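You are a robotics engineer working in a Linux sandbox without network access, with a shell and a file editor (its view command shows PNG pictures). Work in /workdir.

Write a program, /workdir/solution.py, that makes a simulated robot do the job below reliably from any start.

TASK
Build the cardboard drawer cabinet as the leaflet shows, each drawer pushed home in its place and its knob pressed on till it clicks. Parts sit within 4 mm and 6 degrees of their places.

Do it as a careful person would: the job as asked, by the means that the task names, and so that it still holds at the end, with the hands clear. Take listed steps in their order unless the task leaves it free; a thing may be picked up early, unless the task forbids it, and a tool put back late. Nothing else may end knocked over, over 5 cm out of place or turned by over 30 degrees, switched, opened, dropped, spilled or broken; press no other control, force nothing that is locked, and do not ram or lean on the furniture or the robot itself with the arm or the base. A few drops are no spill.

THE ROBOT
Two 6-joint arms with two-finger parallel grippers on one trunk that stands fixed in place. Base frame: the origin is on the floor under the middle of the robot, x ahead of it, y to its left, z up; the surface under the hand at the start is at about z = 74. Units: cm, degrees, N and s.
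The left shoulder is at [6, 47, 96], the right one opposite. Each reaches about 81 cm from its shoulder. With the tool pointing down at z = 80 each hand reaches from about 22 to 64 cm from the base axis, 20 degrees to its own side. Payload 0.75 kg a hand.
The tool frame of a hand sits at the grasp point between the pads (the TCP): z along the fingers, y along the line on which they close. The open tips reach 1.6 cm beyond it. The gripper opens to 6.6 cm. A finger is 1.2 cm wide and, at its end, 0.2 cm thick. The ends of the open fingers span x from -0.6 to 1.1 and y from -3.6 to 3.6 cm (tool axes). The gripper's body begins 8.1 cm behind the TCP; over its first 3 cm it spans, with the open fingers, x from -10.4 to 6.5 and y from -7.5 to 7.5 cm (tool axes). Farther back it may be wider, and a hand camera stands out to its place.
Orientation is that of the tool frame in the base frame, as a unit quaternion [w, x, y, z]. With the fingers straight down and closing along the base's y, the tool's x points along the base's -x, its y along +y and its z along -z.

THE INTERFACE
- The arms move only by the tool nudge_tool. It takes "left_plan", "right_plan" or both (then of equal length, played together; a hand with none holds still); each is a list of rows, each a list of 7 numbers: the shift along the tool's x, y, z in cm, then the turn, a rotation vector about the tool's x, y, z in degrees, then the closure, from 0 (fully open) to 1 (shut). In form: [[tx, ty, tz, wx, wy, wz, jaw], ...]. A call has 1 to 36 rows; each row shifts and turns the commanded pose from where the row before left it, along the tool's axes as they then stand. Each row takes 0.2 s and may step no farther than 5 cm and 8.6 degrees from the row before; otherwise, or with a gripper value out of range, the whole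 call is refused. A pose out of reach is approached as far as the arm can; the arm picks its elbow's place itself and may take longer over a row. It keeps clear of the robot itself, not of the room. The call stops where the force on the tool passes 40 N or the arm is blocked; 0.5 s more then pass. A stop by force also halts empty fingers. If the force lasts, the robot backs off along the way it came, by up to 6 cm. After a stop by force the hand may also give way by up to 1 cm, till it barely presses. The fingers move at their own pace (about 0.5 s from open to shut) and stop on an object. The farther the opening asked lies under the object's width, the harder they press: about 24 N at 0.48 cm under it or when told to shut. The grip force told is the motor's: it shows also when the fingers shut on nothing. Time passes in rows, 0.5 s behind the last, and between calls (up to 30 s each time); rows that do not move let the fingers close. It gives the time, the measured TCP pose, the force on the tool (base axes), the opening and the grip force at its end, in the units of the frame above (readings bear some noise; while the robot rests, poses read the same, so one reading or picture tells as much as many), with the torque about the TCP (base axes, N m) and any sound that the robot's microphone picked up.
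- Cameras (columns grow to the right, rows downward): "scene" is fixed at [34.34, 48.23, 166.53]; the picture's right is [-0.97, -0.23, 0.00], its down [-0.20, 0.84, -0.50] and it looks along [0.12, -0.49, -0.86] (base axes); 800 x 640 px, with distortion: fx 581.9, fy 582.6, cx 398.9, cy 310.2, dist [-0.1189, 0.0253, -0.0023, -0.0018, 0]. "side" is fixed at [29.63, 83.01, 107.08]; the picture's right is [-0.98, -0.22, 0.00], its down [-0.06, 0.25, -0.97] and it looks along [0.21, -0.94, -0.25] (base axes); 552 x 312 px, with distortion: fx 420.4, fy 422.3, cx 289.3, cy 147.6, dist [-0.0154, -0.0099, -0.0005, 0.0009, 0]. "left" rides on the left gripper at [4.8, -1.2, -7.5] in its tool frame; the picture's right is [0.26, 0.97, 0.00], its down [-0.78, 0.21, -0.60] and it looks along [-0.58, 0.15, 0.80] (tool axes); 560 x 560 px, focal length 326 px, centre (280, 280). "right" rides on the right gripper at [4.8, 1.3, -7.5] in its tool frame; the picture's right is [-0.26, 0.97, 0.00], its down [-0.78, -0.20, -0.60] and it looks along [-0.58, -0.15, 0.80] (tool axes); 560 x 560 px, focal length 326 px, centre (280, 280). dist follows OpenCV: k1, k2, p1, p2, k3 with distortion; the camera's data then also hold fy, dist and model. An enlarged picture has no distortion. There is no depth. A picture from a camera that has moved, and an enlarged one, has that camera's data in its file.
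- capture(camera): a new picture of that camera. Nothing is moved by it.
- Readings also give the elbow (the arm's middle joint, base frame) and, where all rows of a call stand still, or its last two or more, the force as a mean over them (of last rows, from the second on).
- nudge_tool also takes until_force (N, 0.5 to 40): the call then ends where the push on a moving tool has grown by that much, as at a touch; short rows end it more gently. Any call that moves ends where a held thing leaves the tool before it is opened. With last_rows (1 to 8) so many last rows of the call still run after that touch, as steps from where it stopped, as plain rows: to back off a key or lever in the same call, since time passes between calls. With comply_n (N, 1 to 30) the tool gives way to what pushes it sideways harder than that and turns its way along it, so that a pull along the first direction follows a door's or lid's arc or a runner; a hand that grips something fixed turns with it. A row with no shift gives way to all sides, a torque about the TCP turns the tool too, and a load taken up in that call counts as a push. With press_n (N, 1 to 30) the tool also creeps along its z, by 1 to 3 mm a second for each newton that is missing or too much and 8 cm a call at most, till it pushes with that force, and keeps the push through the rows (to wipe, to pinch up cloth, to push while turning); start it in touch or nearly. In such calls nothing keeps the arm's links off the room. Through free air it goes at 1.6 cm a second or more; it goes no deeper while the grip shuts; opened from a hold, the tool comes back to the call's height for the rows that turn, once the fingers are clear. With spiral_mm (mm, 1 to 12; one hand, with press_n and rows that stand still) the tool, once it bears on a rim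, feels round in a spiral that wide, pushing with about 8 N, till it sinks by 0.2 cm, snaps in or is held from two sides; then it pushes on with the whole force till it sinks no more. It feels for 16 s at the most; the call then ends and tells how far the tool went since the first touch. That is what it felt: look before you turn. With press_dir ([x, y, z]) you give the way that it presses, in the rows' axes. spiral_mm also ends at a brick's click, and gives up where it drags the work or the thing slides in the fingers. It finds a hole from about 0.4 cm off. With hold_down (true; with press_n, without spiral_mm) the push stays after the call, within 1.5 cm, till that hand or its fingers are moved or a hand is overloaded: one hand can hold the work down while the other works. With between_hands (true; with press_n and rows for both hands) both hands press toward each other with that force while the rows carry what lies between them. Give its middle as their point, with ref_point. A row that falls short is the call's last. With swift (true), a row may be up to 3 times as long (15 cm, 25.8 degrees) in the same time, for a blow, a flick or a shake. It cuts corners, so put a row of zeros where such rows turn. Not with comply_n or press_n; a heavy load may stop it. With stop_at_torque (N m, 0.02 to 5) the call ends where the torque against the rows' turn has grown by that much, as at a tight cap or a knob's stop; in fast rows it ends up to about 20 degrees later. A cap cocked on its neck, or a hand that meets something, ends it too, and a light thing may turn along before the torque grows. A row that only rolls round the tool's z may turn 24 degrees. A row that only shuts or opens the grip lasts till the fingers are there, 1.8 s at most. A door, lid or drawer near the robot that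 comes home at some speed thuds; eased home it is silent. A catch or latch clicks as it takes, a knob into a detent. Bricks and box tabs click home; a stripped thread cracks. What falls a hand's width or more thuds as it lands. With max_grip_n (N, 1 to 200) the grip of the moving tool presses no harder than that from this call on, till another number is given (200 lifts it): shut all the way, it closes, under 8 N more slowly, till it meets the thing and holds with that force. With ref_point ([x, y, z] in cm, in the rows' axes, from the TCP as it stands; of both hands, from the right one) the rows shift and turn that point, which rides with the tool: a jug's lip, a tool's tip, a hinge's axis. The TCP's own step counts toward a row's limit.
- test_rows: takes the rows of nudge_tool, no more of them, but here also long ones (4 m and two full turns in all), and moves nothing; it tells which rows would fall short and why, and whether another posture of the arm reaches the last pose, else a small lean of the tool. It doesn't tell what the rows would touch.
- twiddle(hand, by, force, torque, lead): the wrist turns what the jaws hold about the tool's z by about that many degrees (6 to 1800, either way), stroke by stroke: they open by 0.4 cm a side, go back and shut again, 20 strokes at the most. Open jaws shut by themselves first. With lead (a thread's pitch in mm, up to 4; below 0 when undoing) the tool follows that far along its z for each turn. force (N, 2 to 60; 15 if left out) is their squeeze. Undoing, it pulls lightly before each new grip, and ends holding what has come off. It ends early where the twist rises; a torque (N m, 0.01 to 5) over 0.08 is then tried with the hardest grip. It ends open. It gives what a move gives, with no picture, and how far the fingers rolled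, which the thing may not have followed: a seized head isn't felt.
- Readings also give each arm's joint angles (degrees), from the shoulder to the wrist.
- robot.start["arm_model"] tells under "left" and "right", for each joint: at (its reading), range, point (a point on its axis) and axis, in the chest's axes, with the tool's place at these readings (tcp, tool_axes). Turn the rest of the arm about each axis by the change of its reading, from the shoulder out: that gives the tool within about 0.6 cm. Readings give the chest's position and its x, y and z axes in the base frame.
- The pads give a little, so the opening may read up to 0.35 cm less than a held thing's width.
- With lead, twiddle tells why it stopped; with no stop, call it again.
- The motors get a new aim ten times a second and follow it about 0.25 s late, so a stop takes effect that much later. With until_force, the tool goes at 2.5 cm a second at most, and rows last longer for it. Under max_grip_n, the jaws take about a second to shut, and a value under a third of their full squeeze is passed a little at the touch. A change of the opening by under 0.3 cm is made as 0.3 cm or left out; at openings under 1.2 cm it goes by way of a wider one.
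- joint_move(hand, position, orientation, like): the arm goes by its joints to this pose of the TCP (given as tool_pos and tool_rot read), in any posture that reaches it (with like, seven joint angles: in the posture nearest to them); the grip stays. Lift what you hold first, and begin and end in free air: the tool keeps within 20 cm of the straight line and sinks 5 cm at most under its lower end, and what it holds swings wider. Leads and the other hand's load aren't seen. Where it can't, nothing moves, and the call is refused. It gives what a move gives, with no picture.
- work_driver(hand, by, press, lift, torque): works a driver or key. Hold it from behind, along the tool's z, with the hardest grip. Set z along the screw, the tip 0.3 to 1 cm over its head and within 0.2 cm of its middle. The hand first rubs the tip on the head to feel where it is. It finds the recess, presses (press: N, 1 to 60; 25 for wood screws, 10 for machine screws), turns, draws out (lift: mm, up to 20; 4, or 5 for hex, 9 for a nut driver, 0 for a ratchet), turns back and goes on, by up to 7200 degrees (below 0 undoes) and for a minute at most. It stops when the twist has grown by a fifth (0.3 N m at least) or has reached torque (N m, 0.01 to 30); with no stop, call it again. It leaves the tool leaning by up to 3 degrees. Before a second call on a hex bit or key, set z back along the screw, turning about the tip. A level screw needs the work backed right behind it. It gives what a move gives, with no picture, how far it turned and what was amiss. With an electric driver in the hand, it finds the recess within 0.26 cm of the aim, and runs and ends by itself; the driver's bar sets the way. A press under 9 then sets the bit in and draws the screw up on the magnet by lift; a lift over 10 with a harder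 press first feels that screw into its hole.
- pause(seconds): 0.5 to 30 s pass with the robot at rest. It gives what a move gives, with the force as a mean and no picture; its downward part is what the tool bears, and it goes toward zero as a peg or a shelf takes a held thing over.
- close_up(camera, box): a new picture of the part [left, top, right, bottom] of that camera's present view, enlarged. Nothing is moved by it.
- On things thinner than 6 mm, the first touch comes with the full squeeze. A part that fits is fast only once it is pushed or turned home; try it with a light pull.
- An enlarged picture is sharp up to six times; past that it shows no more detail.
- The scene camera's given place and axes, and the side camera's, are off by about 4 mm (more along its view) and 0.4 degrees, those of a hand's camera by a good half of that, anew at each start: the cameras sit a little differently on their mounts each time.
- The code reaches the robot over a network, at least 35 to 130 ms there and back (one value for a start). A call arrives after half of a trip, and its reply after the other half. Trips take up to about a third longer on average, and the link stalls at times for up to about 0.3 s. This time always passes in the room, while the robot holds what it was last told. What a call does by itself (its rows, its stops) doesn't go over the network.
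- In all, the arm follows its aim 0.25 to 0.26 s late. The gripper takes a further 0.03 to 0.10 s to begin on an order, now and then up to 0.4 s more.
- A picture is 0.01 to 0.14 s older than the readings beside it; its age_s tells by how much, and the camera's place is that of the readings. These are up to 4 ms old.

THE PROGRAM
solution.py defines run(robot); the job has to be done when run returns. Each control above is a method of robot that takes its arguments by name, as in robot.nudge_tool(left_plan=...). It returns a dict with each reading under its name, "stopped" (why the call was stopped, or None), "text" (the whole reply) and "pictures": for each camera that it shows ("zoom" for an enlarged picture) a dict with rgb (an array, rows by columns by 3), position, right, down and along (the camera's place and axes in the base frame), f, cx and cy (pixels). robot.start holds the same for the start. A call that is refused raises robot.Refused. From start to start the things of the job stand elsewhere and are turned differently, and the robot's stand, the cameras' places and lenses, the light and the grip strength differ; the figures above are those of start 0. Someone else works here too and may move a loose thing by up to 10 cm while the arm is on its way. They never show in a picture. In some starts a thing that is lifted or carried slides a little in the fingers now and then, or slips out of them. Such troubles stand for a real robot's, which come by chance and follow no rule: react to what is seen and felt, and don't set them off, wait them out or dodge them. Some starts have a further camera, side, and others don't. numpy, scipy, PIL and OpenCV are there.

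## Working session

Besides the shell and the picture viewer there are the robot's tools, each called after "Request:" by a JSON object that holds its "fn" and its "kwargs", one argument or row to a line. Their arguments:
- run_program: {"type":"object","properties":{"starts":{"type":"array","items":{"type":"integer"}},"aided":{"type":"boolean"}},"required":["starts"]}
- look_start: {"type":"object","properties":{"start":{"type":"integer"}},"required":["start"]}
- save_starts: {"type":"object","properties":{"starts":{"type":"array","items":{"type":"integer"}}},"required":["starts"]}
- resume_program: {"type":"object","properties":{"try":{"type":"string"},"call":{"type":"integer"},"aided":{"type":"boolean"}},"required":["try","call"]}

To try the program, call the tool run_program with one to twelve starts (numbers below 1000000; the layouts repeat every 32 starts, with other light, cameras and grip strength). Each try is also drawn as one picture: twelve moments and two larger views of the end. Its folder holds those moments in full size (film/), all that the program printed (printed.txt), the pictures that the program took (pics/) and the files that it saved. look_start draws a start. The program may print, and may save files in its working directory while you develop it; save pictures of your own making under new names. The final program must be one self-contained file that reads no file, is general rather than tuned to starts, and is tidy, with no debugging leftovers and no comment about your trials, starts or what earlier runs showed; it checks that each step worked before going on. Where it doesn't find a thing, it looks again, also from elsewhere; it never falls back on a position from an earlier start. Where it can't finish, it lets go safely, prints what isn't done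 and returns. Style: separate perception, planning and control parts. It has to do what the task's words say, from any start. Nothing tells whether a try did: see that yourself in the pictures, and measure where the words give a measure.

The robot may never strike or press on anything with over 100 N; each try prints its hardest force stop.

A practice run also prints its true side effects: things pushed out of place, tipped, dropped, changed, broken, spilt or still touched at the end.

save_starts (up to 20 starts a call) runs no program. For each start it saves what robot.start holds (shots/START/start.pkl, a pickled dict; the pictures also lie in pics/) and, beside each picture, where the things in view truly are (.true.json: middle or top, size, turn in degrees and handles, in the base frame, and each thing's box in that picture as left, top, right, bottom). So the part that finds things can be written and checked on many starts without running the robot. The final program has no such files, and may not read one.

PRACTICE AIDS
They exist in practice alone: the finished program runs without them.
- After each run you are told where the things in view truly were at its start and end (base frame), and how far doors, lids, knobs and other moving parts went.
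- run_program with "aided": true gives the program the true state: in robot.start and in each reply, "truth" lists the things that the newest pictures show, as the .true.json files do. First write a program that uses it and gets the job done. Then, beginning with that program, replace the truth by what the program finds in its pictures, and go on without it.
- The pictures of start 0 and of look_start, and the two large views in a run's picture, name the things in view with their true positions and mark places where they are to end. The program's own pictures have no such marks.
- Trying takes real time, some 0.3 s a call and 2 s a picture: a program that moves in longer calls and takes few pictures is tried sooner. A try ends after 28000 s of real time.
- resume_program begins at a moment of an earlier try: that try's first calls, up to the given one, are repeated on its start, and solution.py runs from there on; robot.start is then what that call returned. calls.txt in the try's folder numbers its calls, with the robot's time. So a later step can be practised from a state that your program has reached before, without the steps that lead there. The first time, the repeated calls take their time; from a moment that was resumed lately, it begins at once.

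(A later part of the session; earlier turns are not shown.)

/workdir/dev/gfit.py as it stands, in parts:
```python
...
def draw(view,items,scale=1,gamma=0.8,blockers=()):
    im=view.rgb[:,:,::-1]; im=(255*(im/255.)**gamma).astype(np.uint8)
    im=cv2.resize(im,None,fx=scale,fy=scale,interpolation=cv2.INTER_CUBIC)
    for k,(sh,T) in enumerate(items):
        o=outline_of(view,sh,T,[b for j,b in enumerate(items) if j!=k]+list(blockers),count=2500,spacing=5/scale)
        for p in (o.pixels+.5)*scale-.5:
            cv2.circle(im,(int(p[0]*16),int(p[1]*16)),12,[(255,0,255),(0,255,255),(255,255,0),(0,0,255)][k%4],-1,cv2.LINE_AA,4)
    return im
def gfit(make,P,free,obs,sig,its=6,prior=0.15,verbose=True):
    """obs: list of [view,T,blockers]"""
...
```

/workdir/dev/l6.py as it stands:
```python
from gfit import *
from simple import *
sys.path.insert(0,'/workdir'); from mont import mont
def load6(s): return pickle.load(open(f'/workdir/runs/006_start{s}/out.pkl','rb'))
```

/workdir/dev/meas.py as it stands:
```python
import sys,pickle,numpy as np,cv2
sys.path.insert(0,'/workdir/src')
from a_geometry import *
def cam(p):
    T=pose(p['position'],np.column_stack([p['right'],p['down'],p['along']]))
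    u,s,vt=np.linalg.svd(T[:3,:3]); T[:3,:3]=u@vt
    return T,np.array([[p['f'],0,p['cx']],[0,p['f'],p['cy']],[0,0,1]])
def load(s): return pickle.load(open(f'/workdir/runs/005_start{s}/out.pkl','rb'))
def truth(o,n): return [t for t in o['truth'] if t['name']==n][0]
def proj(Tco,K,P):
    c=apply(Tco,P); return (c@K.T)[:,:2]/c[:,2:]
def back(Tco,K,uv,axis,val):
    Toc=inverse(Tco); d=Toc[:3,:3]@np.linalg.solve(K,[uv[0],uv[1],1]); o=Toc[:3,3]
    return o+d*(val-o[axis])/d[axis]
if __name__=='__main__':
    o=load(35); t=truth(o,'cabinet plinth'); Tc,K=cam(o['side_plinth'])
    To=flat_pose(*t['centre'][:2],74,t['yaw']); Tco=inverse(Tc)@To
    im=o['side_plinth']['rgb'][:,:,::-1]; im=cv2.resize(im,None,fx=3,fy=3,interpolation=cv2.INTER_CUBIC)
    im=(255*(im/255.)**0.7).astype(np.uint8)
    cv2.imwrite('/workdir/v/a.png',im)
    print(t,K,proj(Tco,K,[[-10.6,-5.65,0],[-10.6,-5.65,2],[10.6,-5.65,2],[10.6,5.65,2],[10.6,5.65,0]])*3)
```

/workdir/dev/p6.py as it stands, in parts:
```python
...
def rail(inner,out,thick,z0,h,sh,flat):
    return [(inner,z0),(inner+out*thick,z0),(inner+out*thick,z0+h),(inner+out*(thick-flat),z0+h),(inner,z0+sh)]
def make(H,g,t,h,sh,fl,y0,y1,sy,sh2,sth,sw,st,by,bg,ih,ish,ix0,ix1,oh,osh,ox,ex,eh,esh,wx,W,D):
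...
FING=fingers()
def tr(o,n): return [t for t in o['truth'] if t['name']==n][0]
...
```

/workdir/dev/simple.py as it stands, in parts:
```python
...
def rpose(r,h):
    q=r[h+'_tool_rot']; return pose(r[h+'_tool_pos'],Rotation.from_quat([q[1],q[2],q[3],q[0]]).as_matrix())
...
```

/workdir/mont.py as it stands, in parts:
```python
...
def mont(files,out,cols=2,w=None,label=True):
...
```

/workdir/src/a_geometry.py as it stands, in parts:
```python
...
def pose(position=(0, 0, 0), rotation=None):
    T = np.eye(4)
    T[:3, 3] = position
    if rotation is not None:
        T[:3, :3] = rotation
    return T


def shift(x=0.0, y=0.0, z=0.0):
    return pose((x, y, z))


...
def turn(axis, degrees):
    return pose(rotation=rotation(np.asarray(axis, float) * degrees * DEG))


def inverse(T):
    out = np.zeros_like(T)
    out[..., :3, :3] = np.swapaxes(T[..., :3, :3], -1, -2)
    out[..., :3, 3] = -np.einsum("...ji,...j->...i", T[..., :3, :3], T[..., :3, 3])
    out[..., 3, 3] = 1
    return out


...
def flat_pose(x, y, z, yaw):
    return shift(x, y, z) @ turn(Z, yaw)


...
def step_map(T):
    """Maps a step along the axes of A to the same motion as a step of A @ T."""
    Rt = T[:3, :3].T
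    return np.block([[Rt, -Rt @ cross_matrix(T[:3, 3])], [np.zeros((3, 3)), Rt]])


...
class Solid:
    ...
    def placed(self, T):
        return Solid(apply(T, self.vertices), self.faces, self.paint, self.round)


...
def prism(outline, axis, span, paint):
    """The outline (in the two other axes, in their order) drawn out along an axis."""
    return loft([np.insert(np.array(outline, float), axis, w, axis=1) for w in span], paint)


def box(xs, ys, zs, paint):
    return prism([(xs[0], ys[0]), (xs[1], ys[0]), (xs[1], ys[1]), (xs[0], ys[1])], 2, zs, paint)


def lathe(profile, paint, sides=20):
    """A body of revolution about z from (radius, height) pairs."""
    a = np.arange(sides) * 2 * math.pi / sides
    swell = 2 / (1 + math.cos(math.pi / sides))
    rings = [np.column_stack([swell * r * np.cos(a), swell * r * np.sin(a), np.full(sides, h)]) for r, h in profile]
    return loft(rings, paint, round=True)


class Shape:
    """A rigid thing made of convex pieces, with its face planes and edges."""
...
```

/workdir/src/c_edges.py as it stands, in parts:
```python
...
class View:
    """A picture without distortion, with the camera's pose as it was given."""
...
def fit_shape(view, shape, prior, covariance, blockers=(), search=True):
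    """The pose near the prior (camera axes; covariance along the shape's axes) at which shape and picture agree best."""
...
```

```bash
cd /workdir && head -c 7000 runs/004_start0/printed.txt; head -5 runs/004_start0/calls.txt; python -c "
import pickle
s=pickle.load(open('shots/0/start.pkl','rb')); print(s['arm_model']['right']); print(s['text'][:1500])"
```

```text
/workdir/runs/004_start0 2
zero t0.8 real 0.76 [ 44.33 -35.1  102.26] err [0. 0. 0.] [0. 0. 0.] [-0.1, 0.1, 0.3] [17.3, 9.0, 0.0, 85.7, -0.1, 86.3, 17.1] None
zero t1.6 real 1.12 [ 44.33 -35.1  102.26] err [0. 0. 0.] [0. 0. 0.] [-0.5, -0.3, -0.7] [17.3, 9.0, 0.0, 85.7, -0.1, 86.3, 17.1] None
zero t2.3 real 0.76 [ 44.33 -35.1  102.26] err [0. 0. 0.] [0. 0. 0.] [0.2, -0.6, 0.0] [17.3, 9.0, 0.0, 85.7, -0.1, 86.3, 17.1] None
xy t4.5 real 2.01 [ 52.21 -27.14 102.22] err [-0.1  -0.06  0.12] [-0.1  0.1  0.1] [-9.2, -3.1, -3.9] [23.3, 32.0, 0.0, 50.5, -0.1, 98.5, 23.1] None
zero t5.6 real 1.11 [ 52.24 -27.12 102.24] err [-0.07 -0.04  0.14] [-0.1  0.1  0. ] [-8.0, -3.2, -3.5] [23.3, 32.1, 0.0, 50.3, -0.1, 98.6, 23.1] None
down t7.2 real 3.12 [ 52.51 -27.04  97.23] err [0.27 0.07 0.13] [-0.1  0.1  0. ] [4.5, 1.9, 2.2] [23.3, 32.2, 0.0, 59.8, -0.1, 89.1, 23.1] None
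zero t8.4 real 1.47 [ 52.44 -27.05  97.03] err [ 0.2   0.06 -0.07] [-0.2  0.3  0. ] [4.5, 1.9, 2.2] [23.3, 32.2, 0.0, 60.2, -0.1, 88.9, 23.1] None
up t9.9 real 1.51 [ 52.24 -27.1  101.98] err [-0.07 -0.02 -0.12] [-0.2  0.2  0. ] [-6.7, -4.0, -3.1] [23.3, 32.1, 0.0, 50.9, -0.1, 98.3, 23.1] None
zero t11.1 real 1.56 [ 52.24 -27.1  102.02] err [-0.07 -0.02 -0.08] [-0.2  0.2  0. ] [-7.8, -2.8, -3.3] [23.3, 32.1, 0.0, 50.8, -0.1, 98.4, 23.1] None
ax0 1 t11.9 real 1.69 [ 52.24 -27.1  102.02] err [ 0.03 -0.02 -0.08] [-0.2  0.2  0. ] [1.6, -0.5, -0.3] [23.3, 32.1, 0.0, 50.7, -0.1, 98.4, 23.1] None
ax0 1 t12.6 real 1.37 [ 52.24 -27.1  102.02] err [ 0.13 -0.02 -0.08] [-0.2  0.2  0. ] [-0.1, 0.2, -0.4] [23.3, 32.1, 0.0, 50.7, -0.1, 98.4, 23.1] None
ax0 1 t13.4 real 0.81 [ 52.22 -27.12 101.82] err [ 0.21 -0.03 -0.28] [-0.2  0.3  0. ] [6.2, 2.6, 2.0] [23.3, 32.1, 0.0, 51.1, -0.1, 98.2, 23.1] None
ax0 1 t14.2 real 0.71 [ 52.17 -27.07 101.8 ] err [ 0.26  0.02 -0.31] [-0.3  0.3  0. ] [5.1, 2.5, 1.1] [23.4, 32.1, 0.0, 51.2, -0.1, 98.2, 23.2] None
ax0 1 t14.9 real 0.71 [ 52.07 -27.07 101.55] err [ 0.26  0.02 -0.56] [-0.5  0.8  0. ] [8.5, 3.4, 3.3] [23.4, 32.1, 0.0, 51.6, -0.1, 98.1, 23.2] None
ax0 1 t15.7 real 0.70 [ 52.04 -27.1  101.5 ] err [ 0.33 -0.01 -0.61] [-0.5  0.8  0. ] [8.2, 3.2, 3.4] [23.4, 32.1, 0.0, 51.8, -0.1, 98.0, 23.2] None
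ax0 -1 t16.4 real 1.09 [ 52.03 -27.1  101.5 ] err [ 0.22 -0.01 -0.61] [-0.5  0.8  0. ] [8.8, 3.6, 2.4] [23.4, 32.1, 0.0, 51.8, -0.1, 98.0, 23.2] None
ax0 -1 t17.2 real 1.73 [ 52.03 -27.1  101.51] err [ 0.12 -0.01 -0.6 ] [-0.5  0.8  0. ] [-4.5, -2.0, -3.3] [23.4, 32.0, 0.0, 51.8, -0.1, 98.0, 23.2] None
ax0 -1 t17.9 real 1.00 [ 52.04 -27.09 101.53] err [ 0.03 -0.   -0.57] [-0.5  0.8  0. ] [-4.6, -1.9, -3.3] [23.4, 32.0, 0.0, 51.8, -0.1, 98.0, 23.2] None
ax0 -1 t18.7 real 0.94 [ 52.13 -27.05 101.77] err [ 0.02  0.03 -0.33] [-0.3  0.5  0. ] [-6.7, -2.7, -3.1] [23.4, 32.0, 0.0, 51.4, -0.1, 98.1, 23.2] None
ax0 -1 t19.5 real 0.89 [ 52.24 -27.03 102.2 ] err [0.03 0.05 0.1 ] [-0.1  0.1  0. ] [-9.1, -3.5, -4.3] [23.4, 32.1, 0.0, 50.4, -0.1, 98.6, 23.2] None
ax0 -1 t20.2 real 1.12 [ 52.24 -27.02 102.2 ] err [-0.07  0.06  0.1 ] [-0.1  0.1  0. ] [-9.0, -3.1, -3.4] [23.4, 32.1, 0.0, 50.3, -0.1, 98.6, 23.2] None
ax1 1 t21.0 real 0.85 [ 52.26 -27.02 102.2 ] err [-0.05 -0.04  0.1 ] [-0.1  0.1  0. ] [-9.2, -3.8, -3.5] [23.4, 32.2, 0.0, 50.2, -0.1, 98.7, 23.2] None
ax1 1 t21.8 real 0.90 [ 52.32 -26.99 102.18] err [ 0.01 -0.11  0.08] [-0.1  0.1  0. ] [-9.6, -3.2, -3.2] [23.4, 32.3, 0.0, 50.0, -0.1, 98.7, 23.2] None
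ax1 1 t22.5 real 1.70 [ 52.37 -26.96 102.2 ] err [ 0.06 -0.18  0.1 ] [-0.1  0.1  0. ] [-9.0, -4.3, -3.9] [23.4, 32.5, 0.0, 49.7, -0.1, 98.9, 23.3] None
ax1 1 t23.3 real 0.93 [ 52.31 -26.83 102.23] err [-0.   -0.15  0.13] [-0.1  0.1  0. ] [-7.1, -3.0, -2.0] [23.6, 32.5, 0.0, 49.6, -0.1, 98.9, 23.4] None
ax1 1 t24.1 real 1.04 [ 52.33 -26.78 102.16] err [ 0.02 -0.2   0.06] [-0.1  0.1  0. ] [-9.2, -4.3, -3.6] [23.6, 32.7, 0.0, 49.5, -0.1, 98.9, 23.4] None
ax1 1 t24.8 real 1.12 [ 52.34 -26.63 102.18] err [ 0.03 -0.15  0.08] [-0.1  0.1  0.1] [-8.8, -3.5, -4.5] [23.8, 32.9, 0.0, 49.1, -0.1, 99.1, 23.6] None
ax1 -1 t25.6 real 1.11 [ 52.34 -26.62 102.18] err [ 0.03 -0.04  0.08] [-0.1  0.1  0.1] [-6.0, -2.7, -1.8] [23.8, 32.9, 0.0, 49.1, -0.1, 99.1, 23.6] None
ax1 -1 t26.4 real 1.16 [ 52.35 -26.62 102.19] err [0.04 0.06 0.09] [-0.1  0.1  0.1] [-3.6, -2.2, -1.0] [23.8, 32.9, 0.0, 49.0, -0.1, 99.1, 23.6] None
ax1 -1 t27.1 real 1.13 [ 52.35 -26.62 102.18] err [0.04 0.16 0.08] [-0.1  0.1  0.1] [-3.0, -1.2, -1.5] [23.8, 32.9, 0.0, 49.0, -0.1, 99.1, 23.6] None
ax1 -1 t27.9 real 1.78 [ 52.4  -26.78 102.09] err [ 0.09  0.1  -0.01] [-0.2  0.2  0. ] [3.8, 2.4, 3.4] [23.6, 32.9, 0.0, 49.2, -0.1, 99.1, 23.5] None
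ax1 -1 t28.6 real 1.16 [ 52.4  -26.86 102.02] err [ 0.09  0.12 -0.08] [-0.2  0.3  0. ] [5.8, 3.2, 3.2] [23.5, 32.9, 0.0, 49.4, -0.1, 99.0, 23.4] None
ax1 -1 t29.4 real 1.10 [ 52.42 -26.95 101.95] err [ 0.11  0.13 -0.15] [-0.3  0.3  0. ] [5.4, 2.5, 3.5] [23.4, 32.9, 0.0, 49.5, -0.1, 99.0, 23.3] None
ax2 1 t30.2 real 1.06 [ 52.4  -26.95 101.75] err [ 0.09  0.14 -0.25] [-0.3  0.3  0. ] [5.7, 3.4, 2.3] [23.4, 32.9, 0.0, 49.9, -0.1, 98.6, 23.3] None
ax2 1 t30.9 real 0.81 [ 52.44 -26.95 101.57] err [ 0.13  0.14 -0.33] [-0.3  0.6  0. ] [6.3, 3.7, 2.4] [23.4, 32.9, 0.0, 50.2, -0.1, 98.4, 23.3] None
ax2 1 t31.7 real 0.91 [ 52.43 -26.96 101.37] err [ 0.12  0.13 -0.43] [-0.3  0.6 -0.1] [8.5, 3.2, 3.1] [23.4, 32.9, 0.0, 50.6, -0.1, 98.0, 23.3] None
ax2 1 t32.5 real 1.32 [ 52.43 -26.96 101.36] err [ 0.12  0.13 -0.34] [-0.3  0.6 -0.1] [7.5, 3.0, 2.9] [23.4, 32.9, 0.0, 50.7, -0.1, 98.0, 23.3] None
ax2 1 t33.2 real 1.78 [ 52.45 -26.95 101.29] err [ 0.14  0.14 -0.31] [-0.3  0.6 -0.1] [6.1, 3.2, 3.5] [23.4, 32.9, 0.0, 50.8, -0.1, 97.8, 23.3] None
ax2 1 t34.0 real 1.15 [ 52.46 -26.94 101.24] err [ 0.16  0.15 -0.26] [-0.3  0.6 -0.1] [7.2, 3.4, 2.8] [23.4, 32.9, 0.0, 51.0, -0.1, 97.7, 23.3] None
ax2 -1 t34.7 real 0.96 [ 52.43 -26.95 101.24] err [ 0.12  0.14 -0.36] [-0.3  0.6 -0.1] [-3.8, -1.4, -2.0] [23.4, 32.8, 0.0, 51.0, -0.1, 97.7, 23.3] None
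ax2 -1 t35.5 real 1.11 [ 52.44 -26.95 101.26] err [ 0.13  0.14 -0.44] [-0.3  0.6 -0.1] [-4.3, -1.4, -2.8] [23.4, 32.8, 0.0, 51.0, -0.1, 97.7, 23.3] None
ax2 -1 t36.3 real 1.03 [ 52.41 -26.97 101.35] err [ 0.1   0.12 -0.45] [-0.3  0.6 -0.1] [-5.4, -3.0, -3.6] [23.4, 32.8, 0.0, 50.8, -0.1, 98.0, 23.3] None
ax2 -1 t37.0 real 0.97 [ 52.37 -27.   101.42] err [ 0.06  0.09 -0.48] [-0.5  0.6 -0.1] [-4.5, -2.1, -2.1] [23.4, 32.8, 0.0, 50.6, -0.1, 98.2, 23.3] None
ax2 -1 t37.8 real 1.07 [ 52.37 -27.   101.48] err [ 0.06  0.09 -0.52] [-0.5  0.6 -0.1] [-5.2, -2.3, -3.1] [23.4, 32.8, 0.0, 50.5, -0.1, 98.3, 23.3] None
ax2 -1 t38.5 real 2.21 [ 52.32 -27.   101.59] err [ 0.01  0.08 -0.51] [-0.5  0.7 -0.1] [-4.4, -0.7, -2.5] [23.4, 32.8, 0.0, 50.3, -0.1, 98.6, 23.3] None
ax3 1 t39.3 real 1.38 [ 52.35 -27.23 101.9 ] err [ 0.04 -0.15 -0.2 ] [-0.   0.5 -0.2] [-7.9, -3.1, -3.8] [23.4, 32.8, 0.0, 49.7, -0.8, 99.2, 23.3] None
ax3 1 t40.1 real 1.11 [ 52.32 -27.19 101.94] err [ 0.01 -0.11 -0.16] [ 0.1  0.1 -0.1] [-6.3, -2.3,1 0.8 s nudge_tool
2 1.6 s nudge_tool
3 2.3 s nudge_tool
4 4.5 s nudge_tool
5 5.6 s nudge_tool
{'at': [17.28, 9.01, 0.0, 85.69, -0.06, 86.24, 17.14], 'range': [[-175.0, 175.0], [-104.0, 70.0], [0.0, 0.0], [2.0, 178.0], [-175.0, 175.0], [-105.0, 126.0], [-175.0, 175.0]], 'point': [[6.0, -47.0, -4.81], [6.0, -47.0, 0.0], [6.0, -47.0, 0.0], [16.1, -43.86, 28.7], [35.14, -37.94, 27.06], [44.65, -34.98, 26.24], [44.49, -35.04, 15.77]], 'axis': [[0.0, 0.0, 1.0], [-0.2971, 0.9549, 0.0], [0.0, 0.0, 0.0], [-0.2971, 0.9549, 0.0], [0.9516, 0.2961, -0.0819], [-0.2971, 0.9548, -0.0011], [-0.0154, -0.0059, -0.9999]], 'slides': [False, False, False, False, False, False, False], 'tcp': [44.35, -35.09, 6.27], 'tool_axes': [[-0.9999, -0.0018, 0.0146], [-0.0019, 1.0, -0.0059], [-0.0146, -0.0059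, -0.9999]]}
time_s: 0.0
left_tool_pos: [28.17, 6.3, 104.23]
left_tool_rot: [-0.005, 0.002, 1.0, 0.008]
left_ft_force: [1.1, -0.2, -0.3]
left_ft_torque: [0.0, -0.04, -0.01]
left_opening: 6.6
left_grip_force: 0.0
left_joint angles: [61.4, 22.0, 0.0, 62.9, 0.0, 96.0, 61.2]
left_elbow: [13.98, 32.29, 121.6]
right_tool_pos: [44.33, -35.1, 102.26]
right_tool_rot: [-0.007, -0.001, 1.0, -0.003]
right_ft_force: [-0.1, 0.9, 0.1]
right_ft_torque: [0.02, 0.02, 0.06]
right_opening: 6.6
right_grip_force: 0.0
right_joint angles: [17.3, 9.0, 0.0, 85.7, -0.1, 86.2, 17.1]
right_elbow: [16.11, -43.9, 124.71]
chest position: [-0.0, 0.0, 95.99]
chest axes: [[1.0, 0.0, 0.0], [0.0, 1.0, 0.0], [0.0, 0.0, 1.0]]
```

```bash
cd /workdir/dev && python -c "
from l6 import *
from meas import load
ims=[]
for s,k in ((12,'scene_drawers'),(7,'scene_drawers'),(35,'side_drawers'),(46,'scene_drawers')):
    o=load(s)
    if k in o: ims+=[np.ascontiguousarray((255*(o[k]['rgb'][:,:,::-1]/255.)**.7).astype(np.uint8))]
mont(ims,'/workdir/v/a.png',2,800)
"
```

```text
(no output)
```

View /workdir/v/a.png

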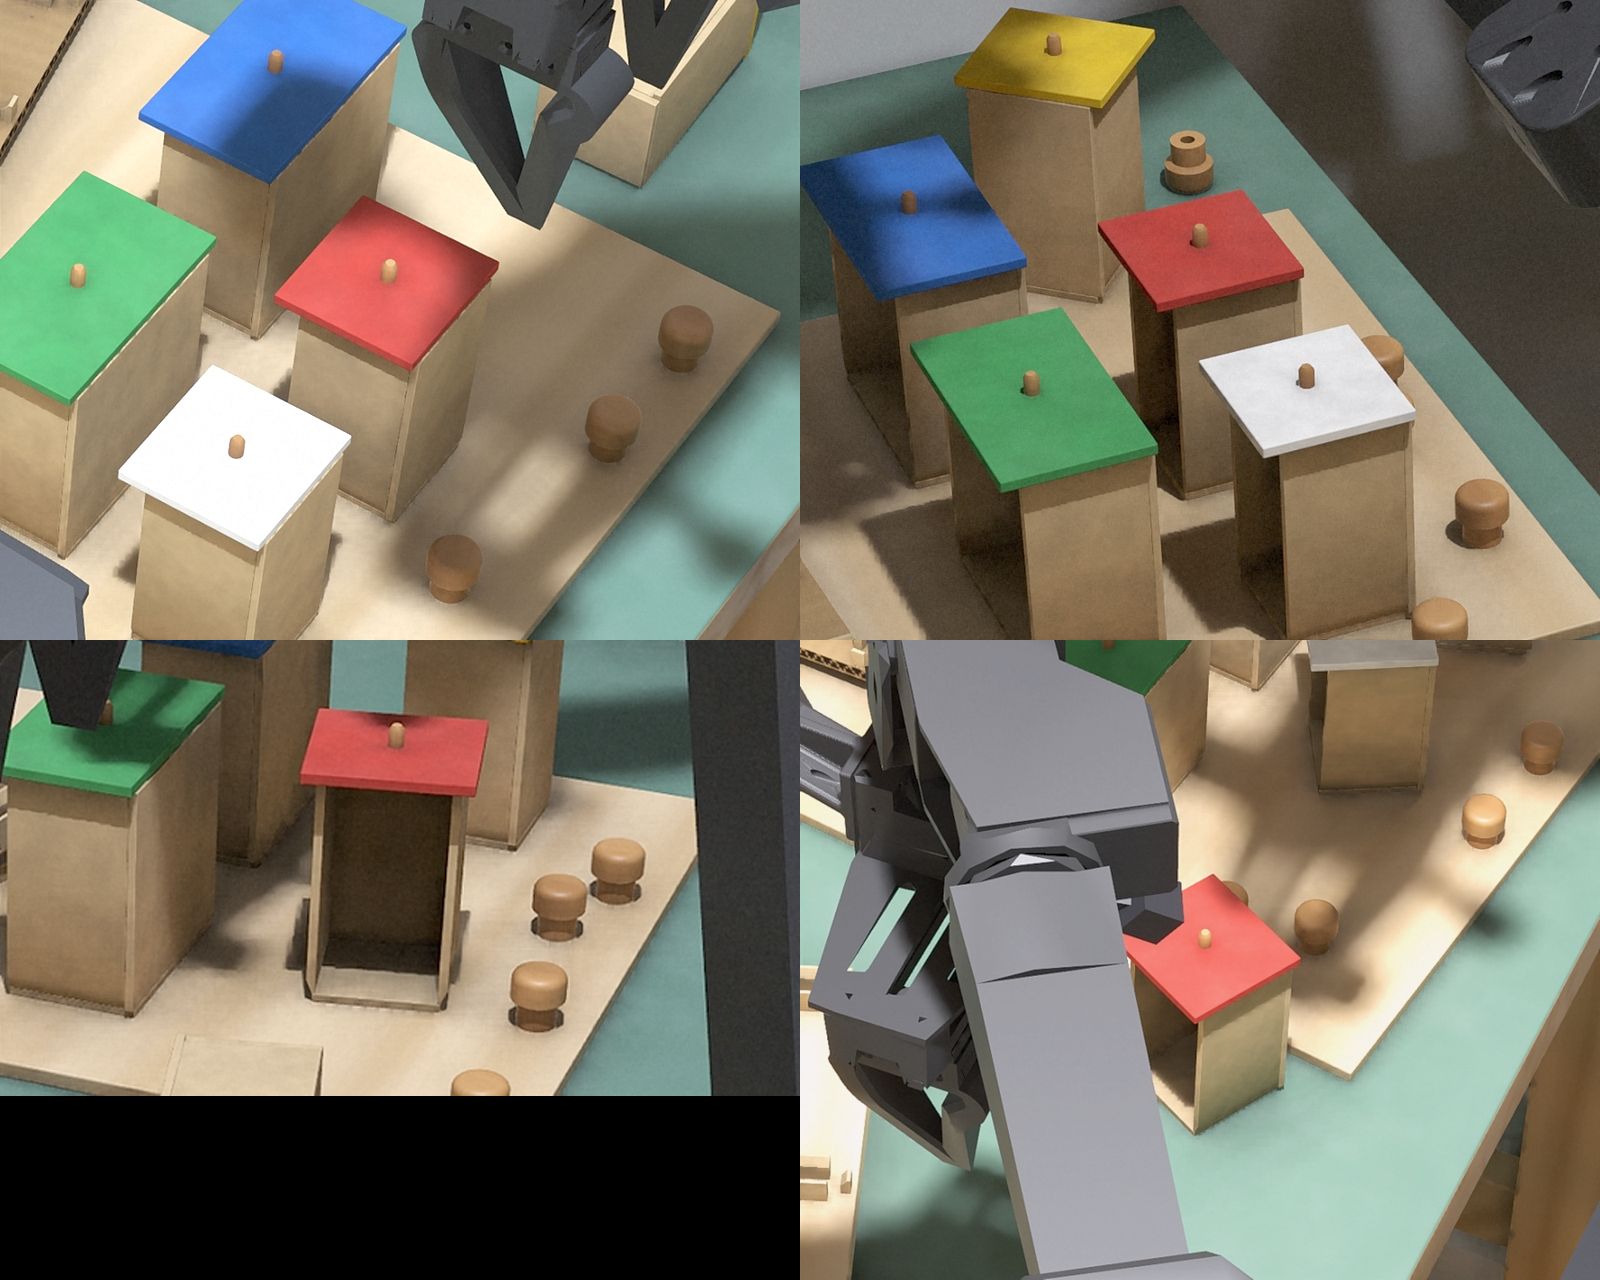

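```bash
cd /workdir/dev && cat > g_drawer.py <<'E'
from p6 import *
from meas import load
COL=dict(blue=(25,95,220),green=(45,165,80),red=(195,40,40),yellow=(235,200,30),white=(215,215,220))
def drawer(W,col,dw,Hh,pt,ov,z0,z1,D,wt,c,pr,pl,pz,tr_,tl):
    w=W/2+dw; b=w-ov
    S=[box((-w,w),(0,pt),(-Hh,Hh),col),prism([(-b,pt),(b,pt),(b,D-c),(b-c,D),(c-b,D),(-b,D-c)],2,(z0,z0+wt),BODY),prism([(-b,D-wt),(b,D-wt),(b-c,D),(c-b,D)],2,(z0,z1),BODY)]
    for s in (-1,1): S.append(box((s*b,s*(b-wt)),(pt,D-wt),(z0+wt,z1),BODY))
    S.append(lathe([(pr,0),(pr,pl-tl),(tr_,pl)],KNOB,12).placed(shift(z=pz)@turn(X,90)))
    return Shape(S)
P=dict(dw=0,Hh=2.6,pt=.35,ov=.4,z0=-2.55,z1=1.7,D=8.35,wt=.25,c=.2,pr=.25,pl=.75,pz=0,tr_=.15,tl=.2)
def tpose(t): return flat_pose(*t['centre'],t['yaw'])@shift(z=4.55-.75)@turn(X,-90)
if __name__=='__main__':
  for name in ('narrow red','wide green','narrow white','wide blue'):
    W=5.5 if 'narrow' in name else 8.7; make=lambda **k: drawer(W,COL[name.split()[1]],**k); obs=[]
    for s in (0,1,6,7,12,26,35,46):
        o=load(s); t=tr(o,name+' drawer')
        if t['tilt']>0: continue
        for c in ('scene','side'):
            if c+'_drawers' not in o: continue
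            v=View(o[c+'_drawers'],c); G=inverse(v.given)
            T=G@tpose(t); f=fit_shape(v,make(**P),T,np.diag(np.array([.7,.7,.7,.01,.015,.01])**2))
            if f.support<.3 or f.count<100: continue
            d=f.pose@inverse(T)
            bl=[(drawer(u['size'][0],COL[u['name'].split()[1]],**P),d@G@tpose(u)) for u in o['truth'] if 'drawer' in u['name'] and u is not t and u['tilt']<1]
            obs.append([v,f.pose,bl])
    Q=gfit(make,dict(P),list(P),obs,[.3,.3,.3,.01,.015,.01],its=8)
    if name=='narrow red': mont([draw(o[0],[(make(**Q),o[1])],1,blockers=o[2]) for o in obs[-4:]],'/workdir/v/a.png',2,800)
E
python g_drawer.py
```

```text
support [0.72, 0.54, 0.4, 0.57, 0.5, 0.6, 0.63, 0.69, 0.71, 0.66, 0.66, 0.64, 0.45, 0.5]
{'dw': '-0.003±0.005', 'Hh': '2.571±0.003', 'pt': '0.342±0.004', 'ov': '0.458±0.006', 'z0': '-2.606±0.005', 'z1': '1.768±0.005', 'D': '8.425±0.010', 'wt': '0.264±0.006', 'c': '0.284±0.014', 'pr': '0.234±0.005', 'pl': '0.745±0.028', 'pz': '-0.028±0.006', 'tr_': '0.157±0.031', 'tl': '0.139±0.039'}
support [0.81, 0.71, 0.57, 0.66, 0.53, 0.71, 0.55, 0.76, 0.69, 0.73, 0.68, 0.6, 0.62, 0.62, 0.68]
{'dw': '0.003±0.009', 'Hh': '2.567±0.003', 'pt': '0.318±0.004', 'ov': '0.537±0.009', 'z0': '-2.601±0.004', 'z1': '1.804±0.004', 'D': '8.358±0.011', 'wt': '0.077±0.009', 'c': '0.112±0.020', 'pr': '0.242±0.005', 'pl': '0.741±0.027', 'pz': '-0.016±0.005', 'tr_': '0.167±0.029', 'tl': '0.137±0.044'}
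support [0.33, 0.74, 0.61, 0.66, 0.6, 0.5, 0.68, 0.8, 0.73, 0.6, 0.49, 0.64]
{'dw': '-0.011±0.007', 'Hh': '2.579±0.003', 'pt': '0.336±0.005', 'ov': '0.484±0.010', 'z0': '-2.602±0.005', 'z1': '1.768±0.005', 'D': '8.353±0.017', 'wt': '0.091±0.013', 'c': '0.123±0.021', 'pr': '0.224±0.007', 'pl': '0.691±0.013', 'pz': '-0.019±0.007', 'tr_': '0.167±0.013', 'tl': '0.135±0.058'}
support [0.64, 0.59, 0.66, 0.56, 0.51, 0.62, 0.57, 0.62, 0.49, 0.43]
{'dw': '0.001±0.014', 'Hh': '2.557±0.004', 'pt': '0.336±0.006', 'ov': '0.524±0.013', 'z0': '-2.593±0.006', 'z1': '1.814±0.007', 'D': '8.348±0.016', 'wt': '0.086±0.015', 'c': '0.067±0.020', 'pr': '0.236±0.008', 'pl': '0.734±0.052', 'pz': '-0.018±0.008', 'tr_': '0.150±0.053', 'tl': '0.151±0.063'}
```

```bash
cd /workdir/dev && cat > g2.py <<'E'
from p6 import *
from meas import load
out=pickle.load(open('p6.pkl','rb'))
obs=[]
for x in out:
    if x['e']['tag']!='plinth': continue
    v=View(x['e']['pic'],'right'); obs.append([v,x['f'].pose,[(FING,inverse(v.given)@x['R']),(TABLE,x['f'].pose@shift(z=-74.1)@flat_pose(-60,0,0,0))]])
obs=obs[::2]
for s,c in [(0,'scene'),(1,'scene'),(6,'scene'),(7,'scene'),(35,'scene'),(12,'side'),(26,'side'),(35,'side'),(7,'side'),(46,'side')]:
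    o=load(s); t=tr(o,'cabinet plinth'); v=View(o[c+'_plinth'],c); bl=[(TABLE,inverse(v.given)@shift(z=-.3))]
    f=fit_shape(v,make(**P),inverse(v.given)@flat_pose(*t['centre'][:2],74,t['yaw']),np.diag(np.array([.7,.7,.7,.01,.01,.015])**2),bl)
    obs.append([v,f.pose,bl])
P.update(H=1.8,ih=1.55,oh=1.55,ish=1.1,osh=1.1)
Q=gfit(make,P,[k for k in P if k not in('W',)],obs,[.2,.2,.2,.01,.01,.01],its=8)
mont([draw(o[0],[(make(**Q),o[1])],sc,blockers=o[2])[:900] for o,sc in [(obs[1],2),(obs[14],2),(obs[-7],1.4),(obs[-3],2)]],'/workdir/v/a.png',2,900)
E
python g2.py
```

```text
support [0.56, 0.54, 0.61, 0.65, 0.58, 0.53, 0.5, 0.41, 0.39, 0.44, 0.49, 0.48, 0.52, 0.55, 0.53, 0.57, 0.56, 0.6, 0.54, 0.53, 0.36, 0.41, 0.54, 0.5, 0.47, 0.49, 0.49, 0.54, 0.53, 0.49, 0.5, 0.48, 0.45, 0.51, 0.56, 0.58, 0.59, 0.51, 0.44, 0.5, 0.48, 0.58, 0.57, 0.57, 0.6, 0.51, 0.52, 0.57, 0.54, 0.54, 0.55, 0.59, 0.46, 0.34]
{'H': '1.716±0.004', 'g': '0.337±0.001', 't': '0.408±0.001', 'h': '1.100±0.003', 'sh': '0.715±0.003', 'fl': '0.170±0.001', 'y0': '-4.535±0.004', 'y1': '3.629±0.004', 'sy': '-5.049±0.005', 'sh2': '0.424±0.014', 'sth': '0.839±0.007', 'sw': '0.294±0.003', 'st': '0.388±0.005', 'by': '4.480±0.002', 'bg': '0.336±0.001', 'ih': '1.408±0.003', 'ish': '1.032±0.005', 'ix0': '1.303±0.005', 'ix1': '8.279±0.005', 'oh': '1.409±0.003', 'osh': '1.012±0.005', 'ox': '9.980±0.006', 'ex': '9.994±0.005', 'eh': '1.099±0.008', 'esh': '0.697±0.017', 'wx': '9.584±0.002', 'D': '5.656±0.002'}
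```

View /workdir/v/a.png

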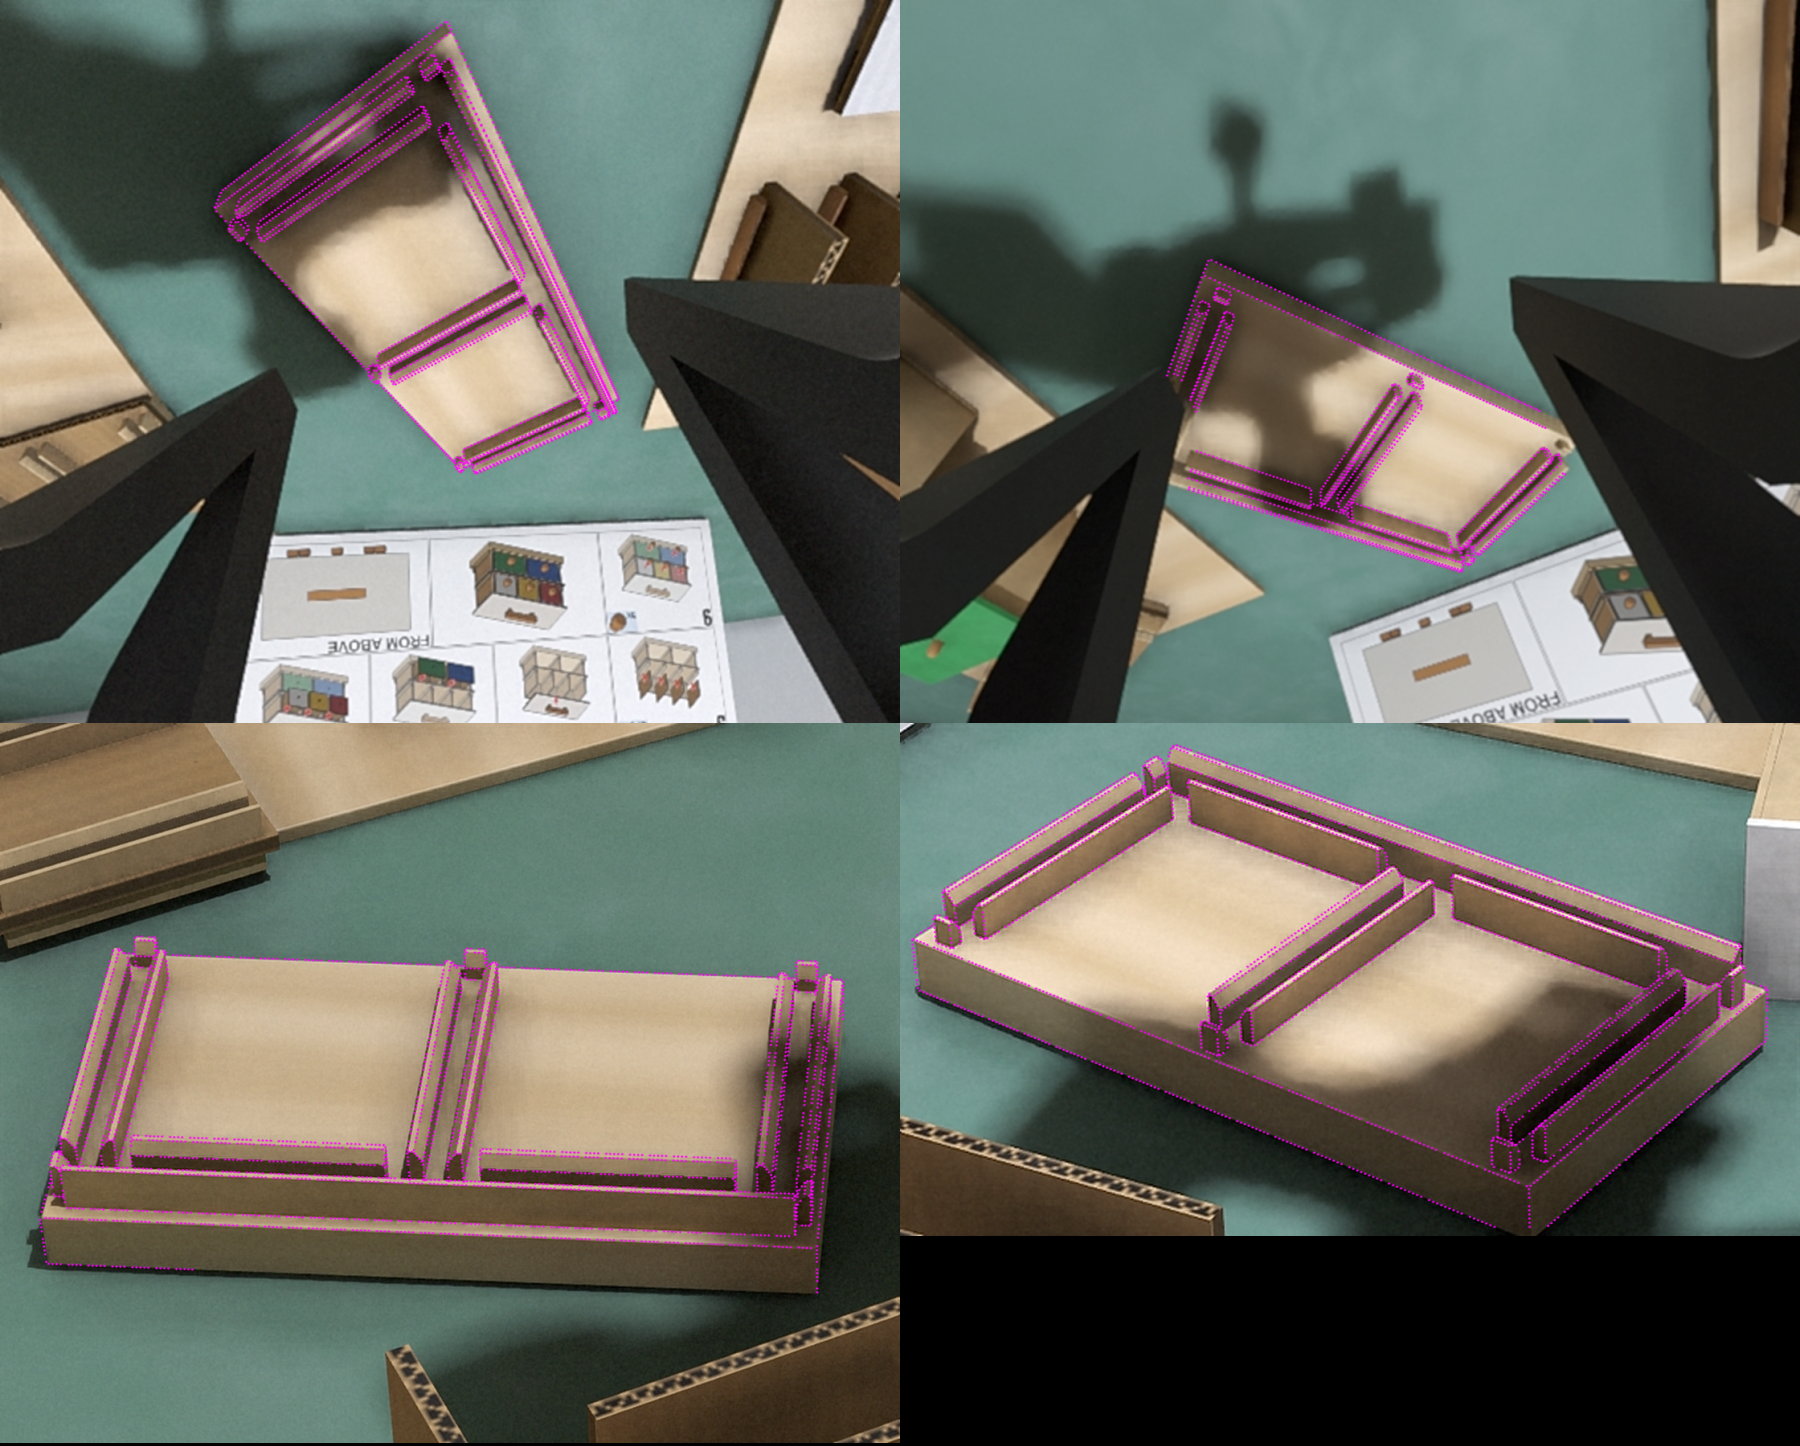

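```bash
cd /workdir/dev && cat > g3.py <<'E'
from p6 import *
from meas import load
def deck(W,D,pt,g,t,h,sh,fl,y0,y1,sy,sth,sh2,sw,st,x1,x2,uh,uy0,uy1):
    S=[box((-W,W),(-D,D),(0,pt),DECK)]
    for x in (-x2,-x1,x1,x2):
        for s in (-1,1): S.append(prism(rail(x+s*g,s,t,pt,h,sh,fl),1,(y0,y1),WOOD))
        S.append(prism(rail(sy,-1,st,pt,sth,sh2,fl),0,(x-sw,x+sw),WOOD))
    for x in (-x2,0,x2):
        for s in (-1,1): S.append(prism(rail(x+s*g,s,t,0,-uh,.38-uh,fl),1,(uy0,uy1),WOOD))
    return Shape(S)
P=dict(W=10.5,D=4.8,pt=.6,g=.335,t=.4,h=1.1,sh=.72,fl=.17,y0=-3.85,y1=4.3,sy=-4.35,sth=.85,sh2=.45,sw=.3,st=.39,x1=3.2,x2=9.6,uh=.7,uy0=-3.85,uy1=4.3)
obs=[]
for s in (0,1,6,7,12,26,35,46):
    o=load(s); t=tr(o,'cabinet deck')
    for c in ('scene','side'):
        if c+'_deck' not in o: continue
        v=View(o[c+'_deck'],c); G=inverse(v.given)
        f=fit_shape(v,deck(**P),G@flat_pose(*t['centre'],t['yaw'])@shift(z=-.5),np.diag(np.array([.7,.7,.7,.02,.02,.015])**2))
        if f.support>.3: obs.append([v,f.pose,[]])
n=len(obs)
for s in (0,19,5,23):
    o=load6(s); t=tr(o,'cabinet deck')
    for e in o['log']:
        if e['tag']!='deck': continue
        v=View(e['pic'],'right'); G=inverse(v.given); R=rpose(e['r'],'right'); W=flat_pose(*t['centre'],t['yaw'])@shift(z=-.5)
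        A=step_map(inverse(R)@W); bl=[(FING,G@R)]
        f=fit_shape(v,deck(**P),G@W,A@np.diag(np.array([.6,.6,.6,.04,.04,.05])**2)@A.T,bl)
        if f.support>.3: obs.append([v,f.pose,bl])
Q=gfit(deck,P,[k for k in P if k not in('x2',)],obs,[.2,.2,.2,.01,.01,.01],its=8)
mont([draw(o[0],[(deck(**Q),o[1])],1.4,blockers=o[2]) for o in obs[:n] if o[0].camera=='side'][:6],'/workdir/v/a.png',2,800)
ims=[]
for s in (0,1,6,7,12,26,35,46):
    o=load(s)
    if 'side_roof' in o: ims+=[np.ascontiguousarray((255*(o['side_roof']['rgb'][:,:,::-1]/255.)**.6).astype(np.uint8))]
mont(ims[:6],'/workdir/v/b.png',2,800)
E
python g3.py
```

```text
support [0.71, 0.52, 0.69, 0.48, 0.67, 0.45, 0.71, 0.5, 0.69, 0.48, 0.58, 0.46, 0.61, 0.51, 0.37, 0.48, 0.56, 0.53, 0.56, 0.61, 0.58, 0.57, 0.58, 0.57, 0.63, 0.63, 0.56, 0.66]
{'W': '10.519±0.003', 'D': '4.809±0.002', 'pt': '0.555±0.003', 'g': '0.329±0.002', 't': '0.423±0.002', 'h': '1.118±0.002', 'sh': '0.761±0.003', 'fl': '0.175±0.002', 'y0': '-3.796±0.003', 'y1': '4.381±0.003', 'sy': '-4.299±0.005', 'sth': '0.812±0.006', 'sh2': '0.442±0.016', 'sw': '0.301±0.004', 'st': '0.396±0.005', 'x1': '3.201±0.001', 'uh': '0.709±0.005', 'uy0': '-3.789±0.010', 'uy1': '4.371±0.011'}
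```

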